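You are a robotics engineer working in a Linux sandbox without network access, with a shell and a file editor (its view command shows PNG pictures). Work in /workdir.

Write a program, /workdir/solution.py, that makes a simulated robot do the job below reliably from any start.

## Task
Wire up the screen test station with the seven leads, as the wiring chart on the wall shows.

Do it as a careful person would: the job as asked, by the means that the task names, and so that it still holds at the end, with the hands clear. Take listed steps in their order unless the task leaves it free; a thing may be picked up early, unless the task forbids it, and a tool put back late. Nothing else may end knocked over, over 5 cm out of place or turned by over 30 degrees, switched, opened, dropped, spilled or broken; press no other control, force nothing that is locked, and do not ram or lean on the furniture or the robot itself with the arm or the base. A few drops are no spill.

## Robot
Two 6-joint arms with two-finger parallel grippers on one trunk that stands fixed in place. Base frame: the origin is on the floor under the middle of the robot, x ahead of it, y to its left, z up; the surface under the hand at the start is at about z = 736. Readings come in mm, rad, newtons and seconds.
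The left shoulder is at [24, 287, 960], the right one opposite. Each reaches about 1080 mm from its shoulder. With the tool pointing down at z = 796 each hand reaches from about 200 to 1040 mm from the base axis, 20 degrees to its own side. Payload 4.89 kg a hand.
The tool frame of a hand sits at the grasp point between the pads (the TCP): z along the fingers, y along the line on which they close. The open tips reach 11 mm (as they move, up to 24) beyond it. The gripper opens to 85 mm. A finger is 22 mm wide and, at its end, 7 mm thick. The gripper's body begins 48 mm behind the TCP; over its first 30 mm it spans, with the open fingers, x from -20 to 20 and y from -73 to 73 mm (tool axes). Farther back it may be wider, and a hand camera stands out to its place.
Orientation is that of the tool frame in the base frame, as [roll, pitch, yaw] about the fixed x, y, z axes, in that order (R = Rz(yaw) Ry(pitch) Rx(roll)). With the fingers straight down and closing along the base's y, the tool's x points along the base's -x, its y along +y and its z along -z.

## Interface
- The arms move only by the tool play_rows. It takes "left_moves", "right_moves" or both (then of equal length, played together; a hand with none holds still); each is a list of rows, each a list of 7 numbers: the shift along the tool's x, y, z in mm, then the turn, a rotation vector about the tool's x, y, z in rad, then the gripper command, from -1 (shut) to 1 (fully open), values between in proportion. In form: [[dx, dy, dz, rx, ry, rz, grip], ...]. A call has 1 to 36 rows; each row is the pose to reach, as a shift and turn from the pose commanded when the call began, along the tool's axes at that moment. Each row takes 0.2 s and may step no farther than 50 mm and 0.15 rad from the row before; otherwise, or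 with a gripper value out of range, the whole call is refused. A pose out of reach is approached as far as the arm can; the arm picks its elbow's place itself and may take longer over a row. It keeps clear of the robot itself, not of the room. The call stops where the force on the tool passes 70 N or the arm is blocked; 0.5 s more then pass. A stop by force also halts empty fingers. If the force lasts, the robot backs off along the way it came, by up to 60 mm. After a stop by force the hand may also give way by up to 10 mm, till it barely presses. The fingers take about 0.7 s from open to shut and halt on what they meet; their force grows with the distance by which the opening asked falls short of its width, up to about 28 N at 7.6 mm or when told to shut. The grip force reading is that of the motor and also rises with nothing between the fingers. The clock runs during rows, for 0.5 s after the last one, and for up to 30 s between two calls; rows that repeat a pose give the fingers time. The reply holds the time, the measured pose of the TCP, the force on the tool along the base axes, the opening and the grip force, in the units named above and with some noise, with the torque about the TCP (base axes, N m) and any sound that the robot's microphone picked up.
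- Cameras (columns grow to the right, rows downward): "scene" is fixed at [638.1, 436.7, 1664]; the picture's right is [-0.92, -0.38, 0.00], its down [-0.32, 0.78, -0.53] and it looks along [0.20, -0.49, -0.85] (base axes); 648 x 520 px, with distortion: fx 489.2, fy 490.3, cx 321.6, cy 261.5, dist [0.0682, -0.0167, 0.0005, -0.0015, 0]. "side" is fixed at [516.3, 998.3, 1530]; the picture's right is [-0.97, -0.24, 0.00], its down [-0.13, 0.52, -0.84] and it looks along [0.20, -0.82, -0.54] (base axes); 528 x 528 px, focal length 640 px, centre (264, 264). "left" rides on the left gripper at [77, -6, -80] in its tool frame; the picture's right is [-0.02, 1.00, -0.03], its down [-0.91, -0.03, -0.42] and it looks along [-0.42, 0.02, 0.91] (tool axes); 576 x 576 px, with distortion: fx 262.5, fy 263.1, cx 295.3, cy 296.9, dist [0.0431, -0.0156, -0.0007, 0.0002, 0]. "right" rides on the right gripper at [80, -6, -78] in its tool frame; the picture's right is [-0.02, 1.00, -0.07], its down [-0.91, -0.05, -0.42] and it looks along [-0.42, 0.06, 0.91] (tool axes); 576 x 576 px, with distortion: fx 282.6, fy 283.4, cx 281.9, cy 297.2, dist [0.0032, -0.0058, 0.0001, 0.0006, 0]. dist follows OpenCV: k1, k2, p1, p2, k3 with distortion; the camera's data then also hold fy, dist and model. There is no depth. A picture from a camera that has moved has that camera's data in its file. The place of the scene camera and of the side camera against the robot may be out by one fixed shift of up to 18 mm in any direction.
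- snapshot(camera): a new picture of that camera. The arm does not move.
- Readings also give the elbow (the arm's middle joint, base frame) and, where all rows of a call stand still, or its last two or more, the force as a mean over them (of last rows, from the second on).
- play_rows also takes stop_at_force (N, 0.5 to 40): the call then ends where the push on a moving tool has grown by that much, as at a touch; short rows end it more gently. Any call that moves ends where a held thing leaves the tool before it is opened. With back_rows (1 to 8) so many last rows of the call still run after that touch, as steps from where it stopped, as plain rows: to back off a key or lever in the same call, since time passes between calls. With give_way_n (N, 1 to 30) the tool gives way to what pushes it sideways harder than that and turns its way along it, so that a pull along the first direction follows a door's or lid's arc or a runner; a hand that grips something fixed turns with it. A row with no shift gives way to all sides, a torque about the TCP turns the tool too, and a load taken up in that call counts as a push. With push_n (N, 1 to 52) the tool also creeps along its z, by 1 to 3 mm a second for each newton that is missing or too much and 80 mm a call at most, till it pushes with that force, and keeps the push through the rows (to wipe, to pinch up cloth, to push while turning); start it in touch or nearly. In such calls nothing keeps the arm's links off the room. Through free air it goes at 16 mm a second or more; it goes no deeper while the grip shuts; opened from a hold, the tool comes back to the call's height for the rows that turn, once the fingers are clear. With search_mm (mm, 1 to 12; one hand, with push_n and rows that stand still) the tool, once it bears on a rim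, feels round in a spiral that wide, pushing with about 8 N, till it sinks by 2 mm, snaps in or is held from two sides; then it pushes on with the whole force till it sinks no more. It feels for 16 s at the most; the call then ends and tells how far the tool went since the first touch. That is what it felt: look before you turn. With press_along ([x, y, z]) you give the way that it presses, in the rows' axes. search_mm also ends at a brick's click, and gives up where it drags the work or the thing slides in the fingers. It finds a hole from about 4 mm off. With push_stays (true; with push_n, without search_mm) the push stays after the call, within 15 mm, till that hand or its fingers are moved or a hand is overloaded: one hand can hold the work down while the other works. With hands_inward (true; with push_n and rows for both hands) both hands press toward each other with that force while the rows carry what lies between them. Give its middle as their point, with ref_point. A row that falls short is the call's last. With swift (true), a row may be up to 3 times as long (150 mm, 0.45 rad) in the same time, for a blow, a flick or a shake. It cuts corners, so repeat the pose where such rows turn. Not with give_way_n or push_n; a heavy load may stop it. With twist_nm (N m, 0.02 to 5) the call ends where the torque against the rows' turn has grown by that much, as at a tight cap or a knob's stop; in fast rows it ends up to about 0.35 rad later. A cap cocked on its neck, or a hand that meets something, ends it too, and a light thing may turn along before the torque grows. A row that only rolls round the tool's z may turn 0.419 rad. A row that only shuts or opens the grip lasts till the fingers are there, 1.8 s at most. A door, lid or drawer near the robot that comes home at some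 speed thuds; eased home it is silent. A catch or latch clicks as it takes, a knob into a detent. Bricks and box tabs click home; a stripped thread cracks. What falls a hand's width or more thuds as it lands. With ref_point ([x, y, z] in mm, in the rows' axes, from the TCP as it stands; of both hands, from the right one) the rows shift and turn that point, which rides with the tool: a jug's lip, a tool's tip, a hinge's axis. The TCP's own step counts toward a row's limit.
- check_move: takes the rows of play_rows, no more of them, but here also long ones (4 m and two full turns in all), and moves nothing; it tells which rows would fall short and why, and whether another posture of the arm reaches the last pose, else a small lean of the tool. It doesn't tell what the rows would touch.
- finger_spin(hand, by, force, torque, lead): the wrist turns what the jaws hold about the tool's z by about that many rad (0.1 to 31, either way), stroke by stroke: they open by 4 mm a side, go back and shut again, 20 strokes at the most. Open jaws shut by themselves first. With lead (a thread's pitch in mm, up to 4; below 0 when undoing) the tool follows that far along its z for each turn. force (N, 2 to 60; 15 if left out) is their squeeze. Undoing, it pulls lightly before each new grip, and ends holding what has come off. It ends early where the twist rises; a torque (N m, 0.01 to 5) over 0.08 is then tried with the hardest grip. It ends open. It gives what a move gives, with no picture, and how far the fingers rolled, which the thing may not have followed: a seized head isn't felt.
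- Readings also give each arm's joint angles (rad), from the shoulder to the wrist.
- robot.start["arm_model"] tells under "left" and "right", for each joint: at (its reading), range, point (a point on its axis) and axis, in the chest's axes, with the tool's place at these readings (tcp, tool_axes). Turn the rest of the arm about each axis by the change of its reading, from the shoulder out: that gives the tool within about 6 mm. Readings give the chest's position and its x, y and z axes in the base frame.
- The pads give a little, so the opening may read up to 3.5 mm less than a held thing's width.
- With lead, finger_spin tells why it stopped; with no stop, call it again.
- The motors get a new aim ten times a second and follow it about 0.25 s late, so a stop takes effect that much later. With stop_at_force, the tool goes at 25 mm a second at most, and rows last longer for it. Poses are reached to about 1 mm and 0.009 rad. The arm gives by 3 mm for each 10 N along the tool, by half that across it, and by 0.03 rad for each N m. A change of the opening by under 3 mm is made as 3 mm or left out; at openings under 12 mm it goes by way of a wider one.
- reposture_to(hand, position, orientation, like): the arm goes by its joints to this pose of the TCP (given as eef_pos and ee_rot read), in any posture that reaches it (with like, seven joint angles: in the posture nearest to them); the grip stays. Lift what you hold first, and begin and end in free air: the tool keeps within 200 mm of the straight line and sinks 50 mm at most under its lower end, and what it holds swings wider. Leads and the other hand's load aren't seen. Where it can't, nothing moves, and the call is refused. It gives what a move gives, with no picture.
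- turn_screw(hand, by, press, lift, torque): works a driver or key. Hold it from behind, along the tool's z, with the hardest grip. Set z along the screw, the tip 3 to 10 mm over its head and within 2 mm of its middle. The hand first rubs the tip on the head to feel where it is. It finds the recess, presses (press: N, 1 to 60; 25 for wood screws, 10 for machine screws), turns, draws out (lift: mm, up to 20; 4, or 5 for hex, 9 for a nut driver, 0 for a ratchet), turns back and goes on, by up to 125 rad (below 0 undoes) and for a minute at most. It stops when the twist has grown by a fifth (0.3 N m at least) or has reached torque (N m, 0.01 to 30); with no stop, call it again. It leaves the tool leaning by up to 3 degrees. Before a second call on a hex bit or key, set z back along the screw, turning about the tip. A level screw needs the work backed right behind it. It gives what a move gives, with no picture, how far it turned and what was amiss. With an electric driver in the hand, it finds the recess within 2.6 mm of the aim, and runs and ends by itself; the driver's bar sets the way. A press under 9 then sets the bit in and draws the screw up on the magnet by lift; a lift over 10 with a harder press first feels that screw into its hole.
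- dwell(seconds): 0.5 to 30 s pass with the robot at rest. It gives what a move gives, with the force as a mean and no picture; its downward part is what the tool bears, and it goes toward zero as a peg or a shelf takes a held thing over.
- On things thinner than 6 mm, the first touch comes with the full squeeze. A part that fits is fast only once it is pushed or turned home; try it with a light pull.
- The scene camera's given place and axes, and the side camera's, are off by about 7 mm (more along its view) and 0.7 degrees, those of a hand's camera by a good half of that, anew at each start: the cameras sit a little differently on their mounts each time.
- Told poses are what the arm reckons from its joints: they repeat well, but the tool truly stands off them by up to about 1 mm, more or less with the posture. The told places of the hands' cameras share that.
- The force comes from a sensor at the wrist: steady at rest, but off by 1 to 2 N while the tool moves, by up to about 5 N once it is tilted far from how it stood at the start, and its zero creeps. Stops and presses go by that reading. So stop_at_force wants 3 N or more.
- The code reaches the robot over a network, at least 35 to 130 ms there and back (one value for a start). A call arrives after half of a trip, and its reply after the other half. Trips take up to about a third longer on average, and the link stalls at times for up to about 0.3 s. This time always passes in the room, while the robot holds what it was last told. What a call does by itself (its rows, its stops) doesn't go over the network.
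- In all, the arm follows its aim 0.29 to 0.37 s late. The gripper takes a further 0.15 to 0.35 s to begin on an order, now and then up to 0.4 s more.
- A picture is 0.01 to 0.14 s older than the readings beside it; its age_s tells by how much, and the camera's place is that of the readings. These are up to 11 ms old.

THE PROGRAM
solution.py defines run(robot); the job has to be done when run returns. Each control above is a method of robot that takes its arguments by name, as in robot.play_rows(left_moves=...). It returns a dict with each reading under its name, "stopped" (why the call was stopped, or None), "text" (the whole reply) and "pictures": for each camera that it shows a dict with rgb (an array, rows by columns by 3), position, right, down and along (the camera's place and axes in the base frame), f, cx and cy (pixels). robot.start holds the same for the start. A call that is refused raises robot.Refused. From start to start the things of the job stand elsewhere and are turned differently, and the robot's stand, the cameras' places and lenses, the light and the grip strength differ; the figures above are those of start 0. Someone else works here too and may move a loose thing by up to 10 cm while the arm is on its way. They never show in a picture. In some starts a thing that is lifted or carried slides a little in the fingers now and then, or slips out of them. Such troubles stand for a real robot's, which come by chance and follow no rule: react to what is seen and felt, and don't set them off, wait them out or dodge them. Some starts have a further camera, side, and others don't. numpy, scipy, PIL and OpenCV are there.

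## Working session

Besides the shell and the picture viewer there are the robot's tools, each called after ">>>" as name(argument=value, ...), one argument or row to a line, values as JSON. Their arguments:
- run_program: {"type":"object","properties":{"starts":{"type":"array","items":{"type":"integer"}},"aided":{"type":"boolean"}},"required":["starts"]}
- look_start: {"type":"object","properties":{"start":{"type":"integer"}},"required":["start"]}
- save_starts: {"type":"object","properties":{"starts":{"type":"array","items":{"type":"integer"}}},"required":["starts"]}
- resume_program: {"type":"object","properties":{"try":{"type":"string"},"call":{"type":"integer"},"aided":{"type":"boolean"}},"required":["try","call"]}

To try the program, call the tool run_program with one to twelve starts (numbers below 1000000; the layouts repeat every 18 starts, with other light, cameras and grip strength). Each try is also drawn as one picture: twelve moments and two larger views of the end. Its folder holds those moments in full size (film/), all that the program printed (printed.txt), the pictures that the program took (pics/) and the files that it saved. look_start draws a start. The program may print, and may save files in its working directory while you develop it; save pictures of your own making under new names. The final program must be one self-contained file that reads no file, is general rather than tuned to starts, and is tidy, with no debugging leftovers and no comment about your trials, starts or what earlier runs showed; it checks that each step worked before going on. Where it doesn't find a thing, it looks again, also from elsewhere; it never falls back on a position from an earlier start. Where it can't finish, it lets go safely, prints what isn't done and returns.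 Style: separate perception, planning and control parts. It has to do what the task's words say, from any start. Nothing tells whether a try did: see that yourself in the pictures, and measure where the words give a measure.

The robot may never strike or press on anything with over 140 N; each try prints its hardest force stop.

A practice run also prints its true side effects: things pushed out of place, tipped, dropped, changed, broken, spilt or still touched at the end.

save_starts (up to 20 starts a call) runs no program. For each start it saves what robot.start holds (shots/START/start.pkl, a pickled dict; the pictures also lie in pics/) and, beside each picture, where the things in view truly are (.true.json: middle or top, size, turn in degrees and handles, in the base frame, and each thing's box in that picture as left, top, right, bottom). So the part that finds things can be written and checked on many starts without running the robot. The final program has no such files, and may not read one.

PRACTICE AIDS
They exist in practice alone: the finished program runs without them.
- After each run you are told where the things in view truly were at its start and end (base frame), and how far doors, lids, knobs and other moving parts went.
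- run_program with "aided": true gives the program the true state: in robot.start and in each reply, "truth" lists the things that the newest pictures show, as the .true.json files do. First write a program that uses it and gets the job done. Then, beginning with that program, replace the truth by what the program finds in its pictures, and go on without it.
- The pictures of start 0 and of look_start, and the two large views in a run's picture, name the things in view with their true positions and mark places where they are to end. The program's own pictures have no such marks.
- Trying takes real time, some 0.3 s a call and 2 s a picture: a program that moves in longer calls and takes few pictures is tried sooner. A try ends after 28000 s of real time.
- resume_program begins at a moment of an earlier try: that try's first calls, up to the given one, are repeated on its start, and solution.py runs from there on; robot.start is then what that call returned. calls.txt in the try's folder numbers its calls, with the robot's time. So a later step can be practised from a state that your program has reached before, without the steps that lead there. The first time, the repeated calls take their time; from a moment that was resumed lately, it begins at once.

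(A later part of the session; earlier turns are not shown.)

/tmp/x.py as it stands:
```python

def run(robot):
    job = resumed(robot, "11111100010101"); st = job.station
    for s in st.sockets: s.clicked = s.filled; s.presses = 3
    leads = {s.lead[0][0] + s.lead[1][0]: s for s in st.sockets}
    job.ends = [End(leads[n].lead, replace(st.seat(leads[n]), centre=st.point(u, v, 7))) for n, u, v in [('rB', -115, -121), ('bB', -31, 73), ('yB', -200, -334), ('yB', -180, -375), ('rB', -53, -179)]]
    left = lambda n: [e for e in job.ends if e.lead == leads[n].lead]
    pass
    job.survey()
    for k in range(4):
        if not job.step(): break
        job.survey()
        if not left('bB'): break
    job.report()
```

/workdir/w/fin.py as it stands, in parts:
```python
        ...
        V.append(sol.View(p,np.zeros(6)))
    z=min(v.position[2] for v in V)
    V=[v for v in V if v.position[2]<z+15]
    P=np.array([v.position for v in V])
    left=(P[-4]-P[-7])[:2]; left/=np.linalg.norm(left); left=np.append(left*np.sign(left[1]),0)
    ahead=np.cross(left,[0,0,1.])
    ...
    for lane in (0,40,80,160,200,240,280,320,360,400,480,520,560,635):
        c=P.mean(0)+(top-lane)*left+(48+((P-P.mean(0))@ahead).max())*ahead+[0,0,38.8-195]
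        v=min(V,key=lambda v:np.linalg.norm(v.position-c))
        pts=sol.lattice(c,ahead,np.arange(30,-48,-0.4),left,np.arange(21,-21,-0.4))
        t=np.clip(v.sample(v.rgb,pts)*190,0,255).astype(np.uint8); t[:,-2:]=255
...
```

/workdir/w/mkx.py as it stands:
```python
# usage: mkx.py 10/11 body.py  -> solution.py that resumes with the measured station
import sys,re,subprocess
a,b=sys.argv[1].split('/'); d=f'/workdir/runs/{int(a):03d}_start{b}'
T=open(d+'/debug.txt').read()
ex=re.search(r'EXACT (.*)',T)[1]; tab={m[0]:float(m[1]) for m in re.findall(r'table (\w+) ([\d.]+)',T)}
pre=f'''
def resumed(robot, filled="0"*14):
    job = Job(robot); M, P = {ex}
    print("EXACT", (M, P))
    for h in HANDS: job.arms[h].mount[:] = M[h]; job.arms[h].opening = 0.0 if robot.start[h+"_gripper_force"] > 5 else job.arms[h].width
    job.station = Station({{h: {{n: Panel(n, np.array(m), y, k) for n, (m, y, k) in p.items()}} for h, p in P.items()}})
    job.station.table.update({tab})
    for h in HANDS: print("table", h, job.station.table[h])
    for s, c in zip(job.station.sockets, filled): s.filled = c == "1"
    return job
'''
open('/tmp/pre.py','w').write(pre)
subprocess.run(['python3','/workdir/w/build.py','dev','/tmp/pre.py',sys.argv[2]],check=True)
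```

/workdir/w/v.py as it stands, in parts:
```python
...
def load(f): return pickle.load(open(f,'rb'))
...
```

View /workdir/w/o.png

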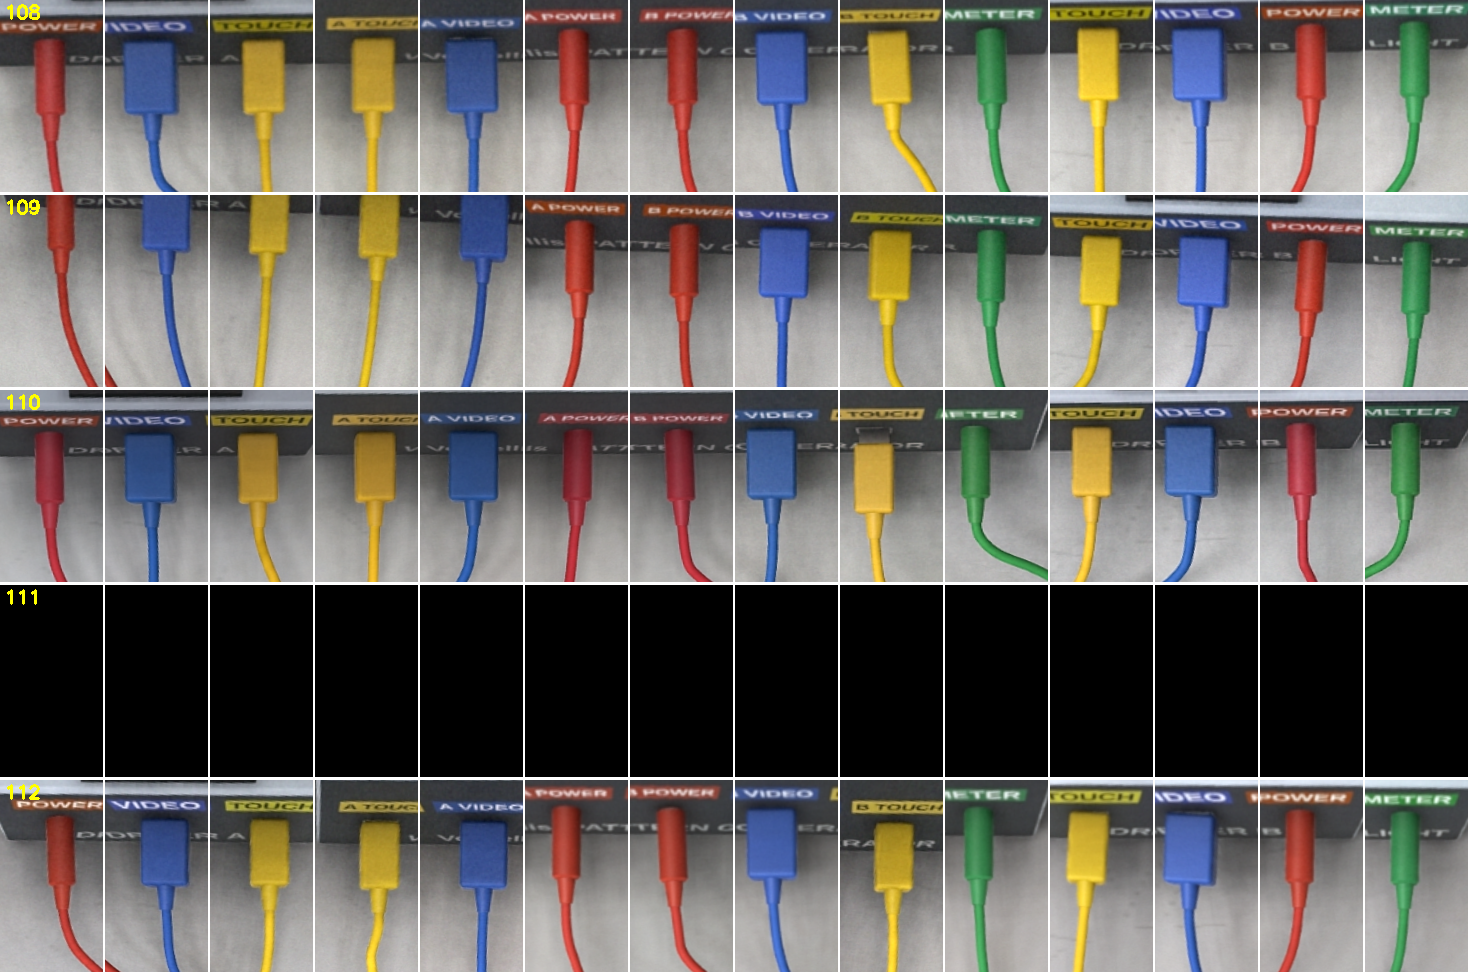

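```bash
cd /workdir/w && python3 - <<'E'
import glob,os,json
for s in (110,111):
    fs=sorted(glob.glob(f'../runs/039_start{s}/pics/*.png'),key=lambda f:int(os.path.basename(f).split('_')[0]))[-29:]
    print(s,[(os.path.basename(f)[:-4],[round(x) for x in json.load(open(f[:-4]+'.json'))['position']]) for f in fs])
s=open('fin.py').read()
s=s.replace('[-26:]','[-18:]').replace("np.arange(26,-52,-0.4)","np.arange(30,-48,-0.4)")
s=s.replace("""    left=np.linalg.svd((P-P.mean(0))[:,:2])[2][0];""","""    left=(P[-4]-P[-7])[:2]; left/=np.linalg.norm(left);""")
s=s.replace("c=P.mean(0)+(top-lane)*left+48*ahead","c=P.mean(0)+(top-lane)*left+(48+((P-P.mean(0))@ahead).max())*ahead")
open('fin.py','w').write(s)
E
python3 fin.py ../runs/039_start*
```

```text
110 [('991_right', [778, -76, 943]), ('993_right', [777, -1, 943]), ('995_right', [744, 55, 942]), ('997_right', [346, -212, 1129]), ('999_right', [698, 108, 942]), ('1001_right', [696, -172, 943]), ('1003_right', [777, -32, 942]), ('1025_right', [625, -64, 1037]), ('1027_right', [623, -284, 1037]), ('1029_right', [345, -213, 1128]), ('1031_left', [627, 155, 1038]), ('1033_left', [627, 376, 1038]), ('1035_left', [347, 307, 1129]), ('1037_left', [763, -16, 944]), ('1039_left', [778, 46, 944]), ('1041_left', [777, 114, 943]), ('1043_left', [779, 185, 944]), ('1045_left', [779, 255, 942]), ('1047_left', [779, 323, 944]), ('1049_left', [779, 394, 942]), ('1051_left', [348, 305, 1130]), ('1053_right', [776, -380, 942]), ('1055_right', [776, -303, 943]), ('1057_right', [777, -228, 942]), ('1059_right', [777, -152, 943]), ('1061_right', [778, -76, 943]), ('1063_right', [777, -1, 942]), ('1065_right', [744, 56, 943]), ('1067_right', [344, -210, 1127])]
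111 [('1562_left', [385, 268, 1112]), ('1565_left', [597, -156, 929]), ('1567_left', [576, 124, 928]), ('1569_left', [667, -10, 928]), ('1571_left', [684, -123, 880]), ('1574_left', [686, -112, 824]), ('1577_left', [754, 34, 858]), ('1600_left', [676, 139, 1023]), ('1602_left', [659, 358, 1025]), ('1604_left', [386, 267, 1114]), ('1606_right', [694, -81, 1024]), ('1608_right', [709, -299, 1025]), ('1610_right', [425, -252, 1114]), ('1612_left', [783, 2, 930]), ('1614_left', [807, 55, 928]), ('1616_left', [831, 111, 930]), ('1618_left', [826, 182, 928]), ('1620_left', [820, 252, 929]), ('1622_left', [814, 321, 928]), ('1624_left', [809, 391, 928]), ('1626_left', [387, 267, 1116]), ('1628_right', [868, -382, 928]), ('1630_right', [864, -306, 930]), ('1632_right', [857, -231, 929]), ('1634_right', [843, -160, 930]), ('1636_right', [818, -92, 929]), ('1638_right', [790, -30, 929]), ('1640_right', [758, 25, 929]), ('1642_right', [426, -249, 1115])]
../runs/039_start108 14
../runs/039_start109 14
../runs/039_start110 14
../runs/039_start111 14
../runs/039_start112 14
```

View /workdir/w/o.png

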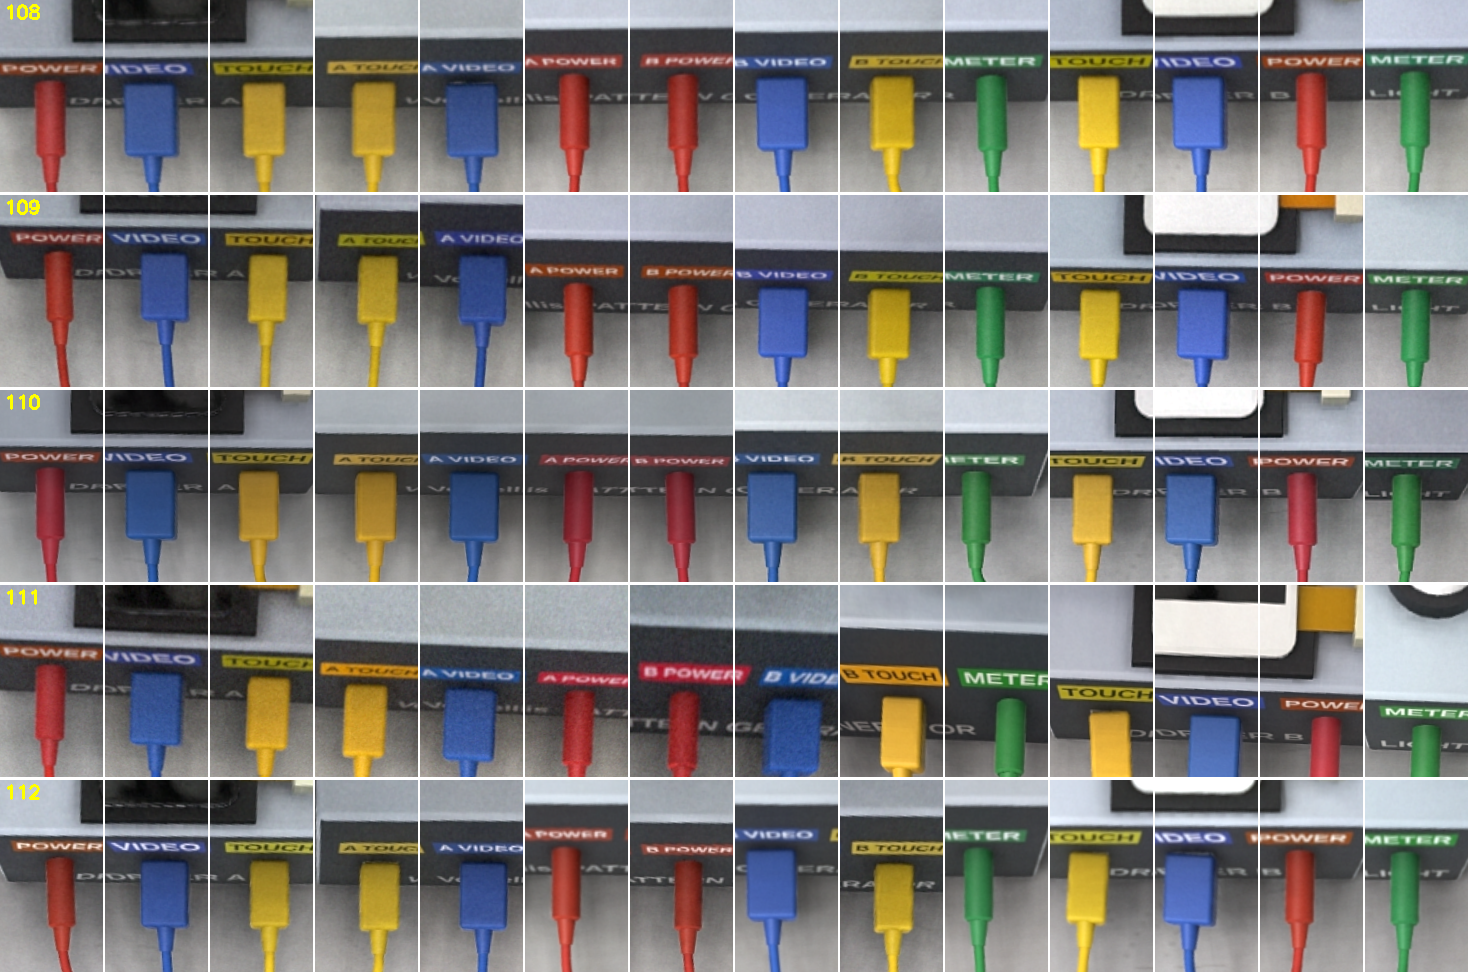

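>>> run_program(
  starts=[113,114,115,116,117,118],
)

```text
start 113: the program ran to its end; ended at 2158 s after 1362 calls; force stops 0; side effects: none; picture: runs/040_start113/film.png
truly, at the start (base frame, mm): blue video lead middle [618.0, 298.0, 743.0]; blue plug middle [750.0, 273.0, 745.0], turned -125.0 degrees; blue plug middle [713.0, 263.0, 745.0], turned -85.0 degrees; red power lead middle [660.0, 165.0, 743.0]; red plug middle [756.0, 247.0, 746.0], turned -74.0 degrees; red plug middle [783.0, 188.0, 746.0], turned -57.0 degrees; yellow touch lead middle [641.0, 66.0, 743.0]; yellow plug middle [762.0, 94.0, 745.0], turned -88.0 degrees; yellow plug middle [764.0, 48.0, 745.0], turned -88.0 degrees; blue video lead middle [661.0, 105.0, 746.0]; blue plug middle [729.0, 15.0, 746.0], turned -173.0 degrees; blue plug middle [707.0, -11.0, 746.0], turned -170.0 degrees; red power lead middle [545.0, -20.0, 743.0]; red plug middle [663.0, -52.0, 746.0], turned -93.0 degrees; red plug middle [632.0, -104.0, 746.0], turned -139.0 degrees; green meter lead middle [582.0, -181.0, 743.0]
truly, at the end (base frame, mm): blue video lead middle [687.0, 203.0, 764.0]; blue plug middle [801.0, 259.0, 778.0], turned -92.0 degrees; blue plug middle [794.0, 97.0, 778.0], turned -95.0 degrees; red power lead middle [696.0, 190.0, 759.0]; red plug middle [802.0, 299.0, 778.0], turned -92.0 degrees; red plug middle [792.0, 59.0, 777.0], turned -94.0 degrees; yellow touch lead middle [681.0, 153.0, 758.0]; yellow plug middle [799.0, 219.0, 778.0], turned -90.0 degrees; yellow plug middle [795.0, 135.0, 777.0], turned -91.0 degrees; blue video lead middle [674.0, -122.0, 760.0]; blue plug middle [790.0, -19.0, 778.0], turned -92.0 degrees; blue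 plug middle [782.0, -220.0, 778.0], turned -92.0 degrees; red power lead middle [689.0, -118.0, 756.0]; red plug middle [791.0, 19.0, 777.0], turned -91.0 degrees; red plug middle [780.0, -260.0, 777.0], turned -92.0 degrees; green meter lead middle [683.0, -199.0, 760.0]
All seven leads are plugged in as the chart shows.

start 114: the program ran to its end; ended at 1504 s after 999 calls; force stops 0; side effects: none; picture: runs/040_start114/film.png
truly, at the start (base frame, mm): blue video lead middle [572.0, 199.0, 747.0]; blue plug middle [718.0, 221.0, 749.0], turned -86.0 degrees; blue plug middle [662.0, 149.0, 749.0], turned -86.0 degrees; red power lead middle [655.0, 149.0, 746.0]; red plug middle [777.0, 170.0, 749.0], turned -91.0 degrees; red plug middle [777.0, 124.0, 749.0], turned -91.0 degrees; yellow touch lead middle [569.0, -6.0, 746.0]; yellow plug middle [663.0, 58.0, 748.0], turned -75.0 degrees; yellow plug middle [707.0, -6.0, 748.0], turned -86.0 degrees; blue video lead middle [644.0, -105.0, 746.0]; blue plug middle [749.0, -34.0, 749.0], turned -70.0 degrees; blue plug middle [774.0, -145.0, 749.0], turned -111.0 degrees; red power lead middle [582.0, -147.0, 747.0]; red plug middle [675.0, -84.0, 749.0], turned -84.0 degrees; red plug middle [727.0, -177.0, 749.0], turned -90.0 degrees; green meter lead middle [636.0, -233.0, 746.0]
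truly, at the end (base frame, mm): blue video lead middle [695.0, 150.0, 761.0]; blue plug middle [813.0, 230.0, 782.0], turned -91.0 degrees; blue plug middle [809.0, 69.0, 781.0], turned -93.0 degrees; red power lead middle [705.0, 153.0, 763.0]; red plug middle [815.0, 270.0, 782.0], turned -91.0 degrees; red plug middle [808.0, 30.0, 782.0], turned -93.0 degrees; yellow touch lead middle [691.0, 157.0, 764.0]; yellow plug middle [812.0, 191.0, 782.0], turned -91.0 degrees; yellow plug middle [810.0, 108.0, 782.0], turned -91.0 degrees; blue video lead middle [697.0, -136.0, 760.0]; blue plug middle [806.0, -48.0, 781.0], turned -92.0 degrees; blue plug middle [801.0, -249.0, 782.0], turned -91.0 degrees; red power lead middle [706.0, -145.0, 764.0]; red plug middle [807.0, -10.0, 782.0], turned -91.0 degrees; red plug middle [800.0, -289.0, 782.0], turned -92.0 degrees; green meter lead middle [755.0, -260.0, 846.0]
All seven leads are plugged in as the chart shows.

start 115: the program ran to its end; ended at 4298 s after 2541 calls; force stops 0; side effects: none; picture: runs/040_start115/film.png
truly, at the start (base frame, mm): blue video lead middle [617.0, 290.0, 745.0]; blue plug middle [716.0, 247.0, 747.0], turned -95.0 degrees; blue plug middle [745.0, 309.0, 747.0], turned -103.0 degrees; red power lead middle [651.0, 107.0, 745.0]; red plug middle [757.0, 175.0, 748.0], turned -63.0 degrees; red plug middle [778.0, 112.0, 748.0], turned -84.0 degrees; yellow touch lead middle [607.0, 45.0, 747.0]; yellow plug middle [732.0, 82.0, 747.0], turned -84.0 degrees; yellow plug middle [724.0, 38.0, 747.0], turned -80.0 degrees; blue video lead middle [587.0, -21.0, 745.0]; blue plug middle [705.0, -17.0, 747.0], turned -97.0 degrees; blue plug middle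 [711.0, -62.0, 747.0], turned -104.0 degrees; red power lead middle [632.0, -173.0, 744.0]; red plug middle [746.0, -125.0, 748.0], turned -60.0 degrees; red plug middle [751.0, -167.0, 748.0], turned -94.0 degrees; green meter lead middle [638.0, -241.0, 744.0]
truly, at the end (base frame, mm): blue video lead middle [716.0, 164.0, 764.0]; blue plug middle [812.0, 90.0, 781.0], turned -92.0 degrees; blue plug middle [815.0, 249.0, 781.0], turned -90.0 degrees; red power lead middle [719.0, 145.0, 761.0]; red plug middle [816.0, 290.0, 781.0], turned -89.0 degrees; red plug middle [810.0, 50.0, 780.0], turned -92.0 degrees; yellow touch lead middle [704.0, 113.0, 754.0]; yellow plug middle [815.0, 209.0, 781.0], turned -92.0 degrees; yellow plug middle [798.0, 123.0, 747.0], turned -82.0 degrees; blue video lead middle [697.0, -118.0, 768.0]; blue plug middle [809.0, -30.0, 781.0], turned -91.0 degrees; blue plug middle [805.0, -230.0, 780.0], turned -91.0 degrees; red power lead middle [720.0, -148.0, 766.0]; red plug middle [810.0, 10.0, 781.0], turned -91.0 degrees; red plug middle [804.0, -271.0, 781.0], turned -92.0 degrees; green meter lead middle [701.0, -208.0, 764.0]
Not done: yellow lead A in the pattern generator

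start 116: the program ran to its end; ended at 1762 s after 1116 calls; force stops 0; side effects: none; picture: runs/040_start116/film.png
truly, at the start (base frame, mm): blue video lead middle [675.0, 291.0, 746.0]; blue plug middle [792.0, 365.0, 748.0], turned -43.0 degrees; blue plug middle [746.0, 353.0, 748.0], turned -37.0 degrees; red power lead middle [615.0, 230.0, 746.0]; red plug middle [734.0, 205.0, 749.0], turned -112.0 degrees; red plug middle [729.0, 181.0, 749.0], turned -105.0 degrees; yellow touch lead middle [610.0, 152.0, 745.0]; yellow plug middle [739.0, 117.0, 748.0], turned -100.0 degrees; yellow plug middle [699.0, 85.0, 748.0], turned -110.0 degrees; blue video lead middle [640.0, 10.0, 746.0]; blue plug middle [761.0, 32.0, 748.0], turned -89.0 degrees; blue plug middle [764.0, -14.0, 748.0], turned -86.0 degrees; red power lead middle [566.0, -30.0, 745.0]; red plug middle [689.0, -10.0, 749.0], turned -93.0 degrees; red plug middle [688.0, -59.0, 749.0], turned -92.0 degrees; green meter lead middle [502.0, -178.0, 745.0]
truly, at the end (base frame, mm): blue video lead middle [710.0, 208.0, 764.0]; blue plug middle [811.0, 116.0, 781.0], turned -91.0 degrees; blue plug middle [812.0, 277.0, 781.0], turned -89.0 degrees; red power lead middle [707.0, 197.0, 771.0]; red plug middle [812.0, 77.0, 781.0], turned 90.0 degrees; red plug middle [812.0, 317.0, 781.0], turned 91.0 degrees; yellow touch lead middle [692.0, 194.0, 760.0]; yellow plug middle [812.0, 238.0, 781.0], turned -90.0 degrees; yellow plug middle [811.0, 155.0, 781.0], turned -90.0 degrees; blue video lead middle [700.0, -99.0, 761.0]; blue plug middle [811.0, -2.0, 781.0], turned -88.0 degrees; blue plug middle [810.0, -202.0, 781.0], turned -90.0 degrees; red power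 lead middle [712.0, -104.0, 766.0]; red plug middle [811.0, 37.0, 781.0], turned -90.0 degrees; red plug middle [811.0, -242.0, 781.0], turned -91.0 degrees; green meter lead middle [704.0, -197.0, 761.0]
All seven leads are plugged in as the chart shows.

start 117: the program ran to its end; ended at 1460 s after 953 calls; force stops 0; side effects: none; picture: runs/040_start117/film.png
truly, at the start (base frame, mm): blue video lead middle [567.0, 195.0, 747.0]; blue plug middle [678.0, 252.0, 749.0], turned -79.0 degrees; blue plug middle [690.0, 207.0, 750.0], turned -72.0 degrees; red power lead middle [583.0, 173.0, 748.0]; red plug middle [707.0, 163.0, 750.0], turned -106.0 degrees; red plug middle [694.0, 118.0, 750.0], turned -107.0 degrees; yellow touch lead middle [644.0, 92.0, 746.0]; yellow plug middle [765.0, 51.0, 749.0], turned -127.0 degrees; yellow plug middle [737.0, 15.0, 749.0], turned -127.0 degrees; blue video lead middle [635.0, -60.0, 746.0]; blue plug middle [759.0, -60.0, 749.0], turned -101.0 degrees; blue plug middle [751.0, -105.0, 749.0], turned -101.0 degrees; red power lead middle [540.0, -143.0, 746.0]; red plug middle [658.0, -103.0, 750.0], turned -82.0 degrees; red plug middle [665.0, -149.0, 750.0], turned -82.0 degrees; green meter lead middle [632.0, -195.0, 746.0]
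truly, at the end (base frame, mm): blue video lead middle [700.0, 135.0, 762.0]; blue plug middle [823.0, 209.0, 782.0], turned -95.0 degrees; blue plug middle [808.0, 49.0, 782.0], turned -96.0 degrees; red power lead middle [710.0, 139.0, 765.0]; red plug middle [827.0, 249.0, 782.0], turned -95.0 degrees; red plug middle [805.0, 10.0, 782.0], turned -98.0 degrees; yellow touch lead middle [699.0, 136.0, 761.0]; yellow plug middle [820.0, 169.0, 782.0], turned -96.0 degrees; yellow plug middle [812.0, 87.0, 782.0], turned -95.0 degrees; blue video lead middle [679.0, -159.0, 760.0]; blue plug middle [798.0, -69.0, 782.0], turned -95.0 degrees; blue plug middle [779.0, -269.0, 782.0], turned -95.0 degrees; red power lead middle [690.0, -163.0, 765.0]; red plug middle [801.0, -31.0, 782.0], turned -94.0 degrees; red plug middle [776.0, -309.0, 782.0], turned -96.0 degrees; green meter lead middle [699.0, -227.0, 764.0]
All seven leads are plugged in as the chart shows.

start 118: the program ran to its end; ended at 1999 s after 1315 calls; force stops 0; side effects: none; picture: runs/040_start118/film.png
truly, at the start (base frame, mm): blue video lead middle [618.0, 418.0, 758.0]; blue plug middle [737.0, 439.0, 755.0], turned -121.0 degrees; blue plug middle [700.0, 333.0, 755.0], turned -130.0 degrees; red power lead middle [548.0, 239.0, 753.0]; red plug middle [649.0, 229.0, 755.0], turned -103.0 degrees; red plug middle [672.0, 274.0, 755.0], turned -89.0 degrees; yellow touch lead middle [571.0, 117.0, 752.0]; yellow plug middle [673.0, 148.0, 754.0], turned -81.0 degrees; yellow plug middle [702.0, 141.0, 754.0], turned -71.0 degrees; blue video lead middle [575.0, 32.0, 752.0]; blue plug middle [714.0, 54.0, 755.0], turned -85.0 degrees; blue plug middle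 [664.0, 33.0, 755.0], turned -55.0 degrees; red power lead middle [614.0, -84.0, 754.0]; red plug middle [741.0, -44.0, 755.0], turned -74.0 degrees; red plug middle [723.0, -85.0, 755.0], turned -85.0 degrees; green meter lead middle [610.0, -149.0, 753.0]
truly, at the end (base frame, mm): blue video lead middle [673.0, 228.0, 775.0]; blue plug middle [764.0, 320.0, 787.0], turned -87.0 degrees; blue plug middle [773.0, 159.0, 787.0], turned -89.0 degrees; red power lead middle [680.0, 237.0, 780.0]; red plug middle [776.0, 120.0, 787.0], turned -88.0 degrees; red plug middle [761.0, 359.0, 788.0], turned -85.0 degrees; yellow touch lead middle [648.0, 238.0, 770.0]; yellow plug middle [766.0, 281.0, 787.0], turned -86.0 degrees; yellow plug middle [771.0, 197.0, 787.0], turned -87.0 degrees; blue video lead middle [675.0, -70.0, 768.0]; blue plug middle [780.0, 42.0, 787.0], turned -86.0 degrees; blue plug middle [792.0, -158.0, 788.0], turned -87.0 degrees; red power lead middle [692.0, -65.0, 766.0]; red plug middle [778.0, 80.0, 787.0], turned -85.0 degrees; red plug middle [794.0, -198.0, 786.0], turned -88.0 degrees; green meter lead middle [686.0, -156.0, 769.0]
All seven leads are plugged in as the chart shows.
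```

```bash
cd /workdir/w && python3 fin.py ../runs/040_start11{3,4,6,7,8}
```

```text
../runs/040_start113 14
../runs/040_start114 14
../runs/040_start116 14
../runs/040_start117 14
../runs/040_start118 14
```

View /workdir/w/o.png

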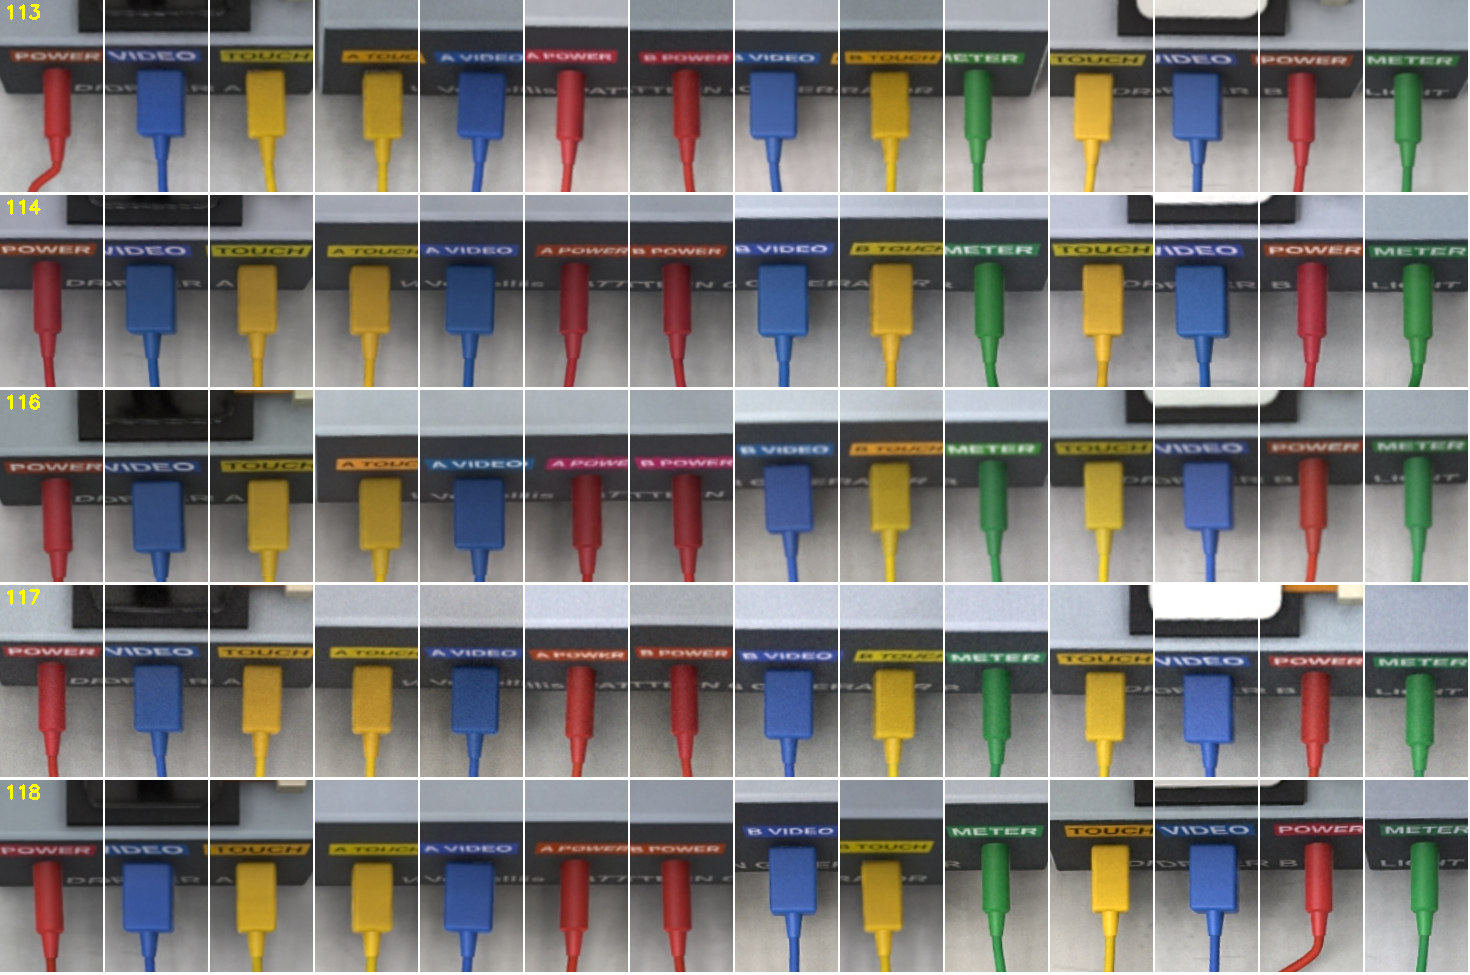

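View /workdir/runs/040_start114/film.png

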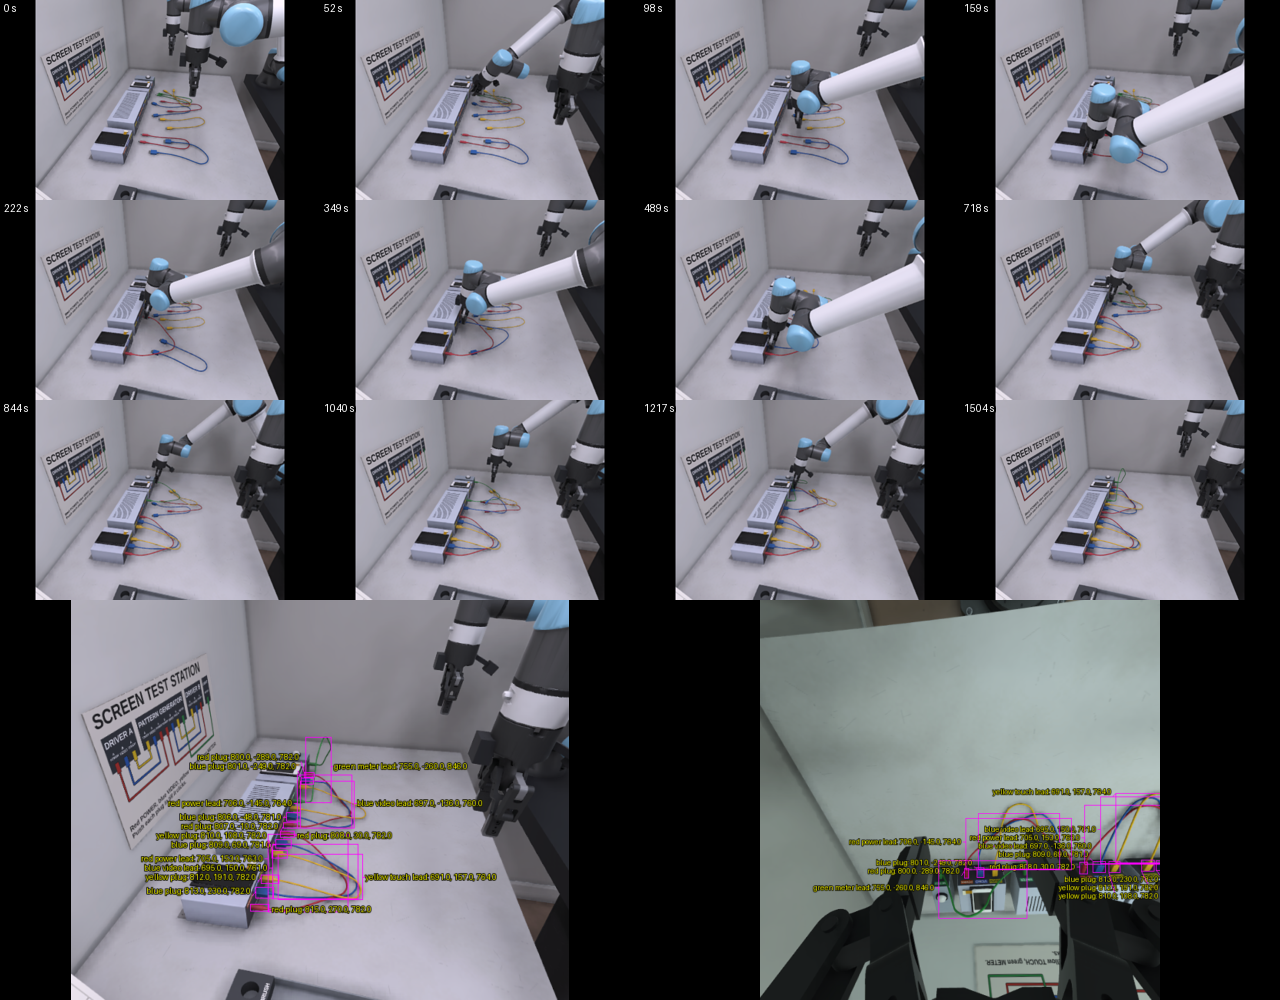

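```bash
cd /workdir/w && cat > seq.py <<'E'
import glob,os,json,sys
d=sys.argv[1]
fs=sorted(glob.glob(d+'/pics/*.png'),key=lambda f:int(os.path.basename(f).split('_')[0]))
out=[]
for f in fs:
    n,c=os.path.basename(f)[:-4].split('_')
    p=[round(x) for x in json.load(open(f[:-4]+'.json'))['position']]
    if c not in('left','right') or int(n)<int(sys.argv[2]): continue
    if p[2]>1000:
        if out and out[-1]!='\n': out.append('\n')
        continue
    out.append('%s%s(%d,%d%s) '%(n,c[0],p[0],p[1],'' if p[2]>925 else ',%d'%p[2]))
print(''.join(out))
E
python3 seq.py ../runs/040_start115 80 | cut -c1-190; cat rec.py; cat rx.sh
```

```text
110l(641,38) 112l(649,319) 115l(724,176) 117l(655,125,882) 121l(666,130,827) 125l(699,292,861) 
163l(698,151) 165l(704,432) 168l(781,289) 
204l(664,-21) 207l(669,258) 209l(746,116) 211l(680,176,881) 214l(692,169,827) 218l(694,56,860) 
256l(616,-54) 258l(620,224) 260l(698,82) 262l(614,92,880) 265l(627,73,837) 268l(629,72,826) 272l(697,212,861) 
307l(622,-116) 309l(629,164) 311l(704,22) 314l(623,35,881) 317l(637,34,826) 320l(697,135,859) 
356r(637,-72) 358r(631,-351) 360r(714,-212) 363r(644,-173,884) 366r(655,-178,832) 369r(690,-109,863) 
409r(654,-127) 411r(650,-407) 413r(732,-269) 415r(567,-316) 417r(460,-184) 419r(573,-57) 421r(670,-180) 424r(635,-92,897) 427r(598,-93,852) 
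458r(564,-18) 460r(559,-299) 462r(642,-160) 464r(570,-209) 466r(462,-129) 468r(573,-57) 470r(670,-179) 472r(677,-44,898) 
497r(602,-79) 499r(594,-358) 501r(678,-219) 503r(631,-158,891) 506r(650,-148,849) 509r(652,-149,836) 512r(690,-343,868) 
550r(674,-148) 552r(669,-414) 554r(751,-289) 556r(676,-259,883) 559r(689,-262,829) 562r(694,-69,862) 
595r(696,71) 597r(691,-209) 599r(774,-70) 
630r(584,-257) 632r(580,-412) 634r(660,-397) 637r(681,-287,883) 640r(682,-299,829) 643r(690,-188,863) 
677r(636,17) 679r(630,-263) 681r(714,-126) 683r(647,-187,884) 686r(649,-164,843) 689r(650,-164,830) 692r(691,12,862) 
729r(688,-27) 731r(683,-309) 733r(765,-170) 735r(570,-220) 737r(462,-74) 740r(575,64) 742r(674,-58) 744r(683,-250,898) 747r(676,-232,848) 
771r(627,-18) 773r(623,-299) 775r(705,-160) 777r(657,-171,905) 780r(664,-189,867) 783r(664,-190,850) 786r(684,-268,852) 
821r(599,84) 823r(593,-197) 825r(676,-58) 827r(629,24,884) 830r(638,15,829) 
854l(672,-93) 856l(675,186) 858l(754,44) 860l(577,98) 862l(463,-53) 864l(573,-76) 866l(673,-78) 
880r(613,-19) 882r(606,-299) 884r(689,-159) 
899r(611,-18) 901r(606,-299) 903r(689,-160) 905r(654,-119,904) 908r(654,-121,848) 911r(692,-228,858) 
949r(770,-301) 951r(772,-230) 953r(773,-161) 
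957r(665,-79) 959r(661,-361) 961r(744,-221) 963r(569,-270) 965r(462,-78) 967r(577,103) 969r(673,-13) 
984l(676,-83) 986l(683,197) 988l(759,55) 990l(577,112) 992l(464,-75) 994l(573,-76) 996l(672,-78) 998l(652,60,903) 1001l(656,79,865) 1003l(656,81,864) 
1031l(663,-90) 1033l(671,190) 1035l(748,50) 1037l(576,106) 1039l(464,-75) 1041l(573,-76) 1043l(673,-78) 
1057r(668,-78) 1059r(662,-359) 1061r(746,-219) 1063r(569,-267) 1065r(463,-80) 1067r(576,103) 1069r(674,-18) 1071r(602,-23,901) 
1094r(575,0) 1096r(571,-281) 1098r(653,-143) 1100r(570,-192) 1102r(463,-32) 1104r(576,105) 1106r(675,5) 
1120r(577,-5) 1122r(571,-284) 1124r(654,-146) 1126r(570,-193) 1128r(464,-31) 1130r(575,104) 1132r(674,4) 1134r(622,-24,900) 
1158r(603,-54) 1160r(596,-333) 1162r(681,-195) 1164r(647,-150,905) 1167r(648,-150,849) 1170r(686,-229,850) 
1207r(630,204) 1209r(648,-54) 1211r(730,83) 1213r(675,91,901) 1216r(680,72,862) 1219r(681,71,845) 
1244r(629,197) 1246r(621,-83) 1248r(704,57) 1251r(576,103) 1253r(463,-83) 1255r(568,-277) 1257r(671,-158) 1259r(635,-77,898) 
1282r(581,184) 1284r(576,-96) 1286r(658,43) 1288r(577,93) 1290r(463,-88) 1292r(569,-276) 1294r(670,-158) 1296r(578,-77,898) 
1320r(565,198) 1322r(563,-83) 1324r(644,55) 1326r(576,101) 1328r(463,-86) 1330r(568,-276) 1332r(672,-158) 1334r(586,-32,898) 1337r(578,-13,856) 
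1365r(570,194) 1367r(567,-88) 1369r(651,52) 1371r(576,96) 1373r(461,-87) 1375r(569,-277) 1377r(672,-158) 1379r(584,-111,898) 
1402l(599,108) 1404l(605,390) 1406l(681,247) 1408l(606,280,882) 1411l(613,258,840) 1414l(616,258,827) 1417l(697,95,859) 
1452l(610,149) 1454l(617,428) 1456l(693,286) 1458l(653,202,882) 1461l(661,209,828) 1464l(699,253,861) 
1500r(556,202) 1502r(552,-78) 1504r(635,61) 1506r(576,104) 1508r(462,-83) 1510r(568,-277) 1512r(671,-157) 1515r(590,-75,898) 
1542r(567,191) 1544r(563,-89) 1546r(646,50) 1548r(577,97) 1550r(462,-87) 1552r(569,-276) 1554r(671,-159) 1556r(602,-164,898) 
1580r(561,195) 1582r(554,-85) 1584r(637,54) 1586r(576,102) 1588r(462,-86) 1590r(568,-276) 1592r(671,-156) 1594r(595,-48,899) 
1621r(589,181) 1623r(583,-98) 1625r(664,41) 1627r(575,84) 1629r(462,-92) 1631r(569,-276) 1633r(671,-158) 1635r(594,-104,898) 
1659r(564,191) 1661r(559,-88) 1663r(642,50) 1665r(576,95) 1667r(462,-88) 1669r(569,-277) 1671r(671,-158) 1673r(575,-49,899) 
1701r(580,174) 1703r(575,-106) 1705r(658,32) 1707r(575,87) 1709r(463,-93) 1711r(569,-276) 1713r(670,-157) 1715r(588,-183,897) 
1739r(561,194) 1741r(556,-87) 1743r(639,52) 1745r(576,97) 1747r(461,-87) 1749r(568,-276) 1751r(671,-159) 1753r(593,-84,898) 
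1780r(566,189) 1782r(558,-90) 1784r(641,48) 1786r(576,95) 1788r(462,-88) 1790r(568,-277) 1792r(671,-158) 1794r(575,-119,899) 
1818r(559,190) 1820r(553,-90) 1822r(636,49) 1824r(575,101) 1826r(463,-86) 1828r(569,-276) 1830r(670,-158) 1832r(562,-194,898) 1835r(588,-194,852) 
1858r(559,194) 1860r(552,-86) 1862r(636,54) 1864r(576,99) 1866r(461,-86) 1868r(568,-276) 1870r(671,-158) 1872r(590,-65,899) 
1900r(561,186) 1902r(559,-96) 1904r(640,43) 1906r(576,95) 1908r(461,-88) 1910r(568,-276) 1912r(671,-158) 1914r(574,-138,898) 
1937r(556,191) 1939r(551,-88) 1941r(634,49) 1943r(575,101) 1945r(462,-85) 1947r(568,-276) 1949r(671,-158) 1951r(606,-56,899) 1954r(592,-42,851) 
1981r(561,191) 1983r(555,-89) 1985r(638,49) 1987r(576,100) 1989r(462,-86) 1991r(570,-276) 1993r(670,-158) 1996r(588,-167,897) 
2019r(560,191) 2021r(553,-88) 2023r(637,51) 2025r(576,97) 2027r(462,-87) 2029r(568,-277) 2031r(670,-158) 2033r(586,-82,898) 
2060r(566,185) 2062r(559,-95) 2064r(642,43) 2066r(576,92) 2068r(462,-89) 2070r(569,-276) 2072r(670,-158) 2074r(532,-170,899) 2077r(542,-150,863) 
2108r(592,177) 2110r(587,-102) 2112r(670,36) 2114r(577,-49,859) 2117r(599,-35,808) 
2146r(578,180) 2148r(573,-100) 2150r(654,39) 2152r(576,85) 2154r(462,-93) 2156r(569,-276) 2158r(670,-157) 2160r(599,2,902) 
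2186l(778,61) 2188l(778,131) 2190l(780,201) 
2195l(694,-9) 2197l(701,273) 2199l(778,131) 
2219l(777,61) 2221l(779,132) 2223l(780,200) 
2227l(695,-7) 2229l(700,273) 2231l(779,131) 
2251l(776,61) 2253l(778,131) 2255l(780,200) 
2259l(696,-6) 2261l(700,272) 2263l(778,131) 
2283l(776,62) 2285l(780,131) 2287l(780,201) 
2291r(575,176) 2293r(568,-101) 2295r(652,37) 2297r(571,-38,861) 2300r(590,-24,811) 
2325l(777,61) 2327l(778,131) 2329l(781,201) 
2333r(612,148) 2335r(606,-133) 2337r(688,7) 2339r(576,61) 2341r(462,-106) 2343r(568,-276) 2345r(670,-157) 2347r(608,-195,898) 
2369l(777,60) 2371l(779,132) 2373l(780,200) 
2377r(506,30) 2379r(500,-250) 2381r(583,-112) 2383r(572,-56) 2385r(461,-164) 2387r(568,-276) 2389r(672,-158) 2391r(528,-259,905) 
2413l(776,61) 2415l(779,131) 2417l(780,201) 
2422r(422,-64) 2424r(414,-343) 2426r(499,-203) 2428r(571,-157) 2430r(460,-214) 2432r(567,-276) 2434r(672,-159) 2436r(463,-156,902) 
2459l(778,61) 2461l(779,131) 2463l(781,201) 
2467r(470,-11) 2469r(465,-292) 2471r(547,-154) 2473r(572,-104) 2475r(460,-187) 2477r(568,-276) 2479r(671,-158) 2481r(614,-220,910) 2484r(614,-221,856) 2487r(684,-29,840) 
2521l(750,-44) 2523l(776,11) 2525l(778,79) 2527l(779,150) 2529l(780,220) 2531l(782,290) 2533l(783,360) 
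2537r(767,-416) 2539r(769,-339) 2541r(772,-264) 2543r(772,-188) 2545r(773,-112) 2547r(775,-36) 2549r(762,32) 
2553l(698,72) 2555l(702,351) 2557l(780,209) 
2593l(750,-44) 2595l(778,10) 2597l(778,79) 2599l(780,151) 2601l(781,220) 2603l(782,291) 2605l(782,359) 
2609r(768,-415) 2611r(768,-339) 2613r(771,-264) 2615r(772,-188) 2617r(774,-112) 2619r(775,-37) 2621r(762,31) 



class _Rec:
    def __init__(s, robot):
        s._r = robot; s.start = robot.start; s.Refused = robot.Refused; s.n = 0
        s.f = open('log.pkl', 'wb'); s._save('start', {}, robot.start); s.t = 0.
    def _save(s, name, kw, r):
        import pickle
        r = dict(r); r['pictures'] = {c: dict(p, rgb=cv2.imencode('.png', np.asarray(p['rgb']), [cv2.IMWRITE_PNG_COMPRESSION, 1])[1]) for c, p in r.get('pictures', {}).items() if name != 'start'}
        pickle.dump((name, kw, r), s.f); s.f.flush()
    def __getattr__(s, name):
        def call(**kw):
            r = getattr(s._r, name)(**kw); s.n += 1; s._save(name, kw, r); s.t = r.get('time', s.t); return r
        return call
_run = run
def run(robot):
    import builtins, time
    t0 = time.time()
    rec = _Rec(robot); out = open('debug.txt', 'w')
    def pr(*a):
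        builtins.print(f'[{rec.n} {rec.t:.0f}s]', *a, file=out, flush=True)
        if str(a[0]).startswith(('! steps', 'Not done', 'All ', 'Stopped')): builtins.print(f'[{rec.n}]', *a)
    globals()['print'] = pr
    np.set_printoptions(precision=1, suppress=True, linewidth=200, legacy='1.25')
    _run(rec)
    builtins.print('real', round(time.time() - t0), 'cpu', round(time.process_time()))
#!/bin/bash
# rx.sh run call steps done-expression : build a resume experiment from the try's own state at that call
python3 - "$@" <<'P'
import sys,re,subprocess
run,call,steps,done=sys.argv[1:5]; a,b=run.split('/'); T=open(f'/workdir/runs/{int(a):03d}_start{b}/debug.txt').read()
fill=[m[1] for m in re.findall(r'\[(\d+) \d+s\] FILLED (\d+)',T) if int(m[0])<=int(call)][-1]
sv=[m[1] for m in re.findall(r'\[(\d+) \d+s\] survey (.*) extra',T) if int(m[0])<=int(call)][-1]
places=[(n,int(u),int(v)) for n,u,v in re.findall(r'(\w\w)\((-?\d+),(-?\d+)',sv)]
extra=sys.argv[5] if len(sys.argv)>5 else 'pass'
open('/tmp/x.py','w').write(f'''
def run(robot):
    job = resumed(robot, "{fill}"); st = job.station
    for s in st.sockets: s.clicked = s.filled; s.presses = 3
    leads = {{s.lead[0][0] + s.lead[1][0]: s for s in st.sockets}}
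    job.ends = [End(leads[n].lead, replace(st.seat(leads[n]), centre=st.point(u, v, 7))) for n, u, v in {places}]
    left = lambda n: [e for e in job.ends if e.lead == leads[n].lead]
    {extra}
    job.survey()
    for k in range({steps}):
        if not job.step(): break
        job.survey()
        if {done}: break
    job.report()
''')
print(fill,places)
subprocess.run(['python3','mkx.py',run,'/tmp/x.py'])
P
```

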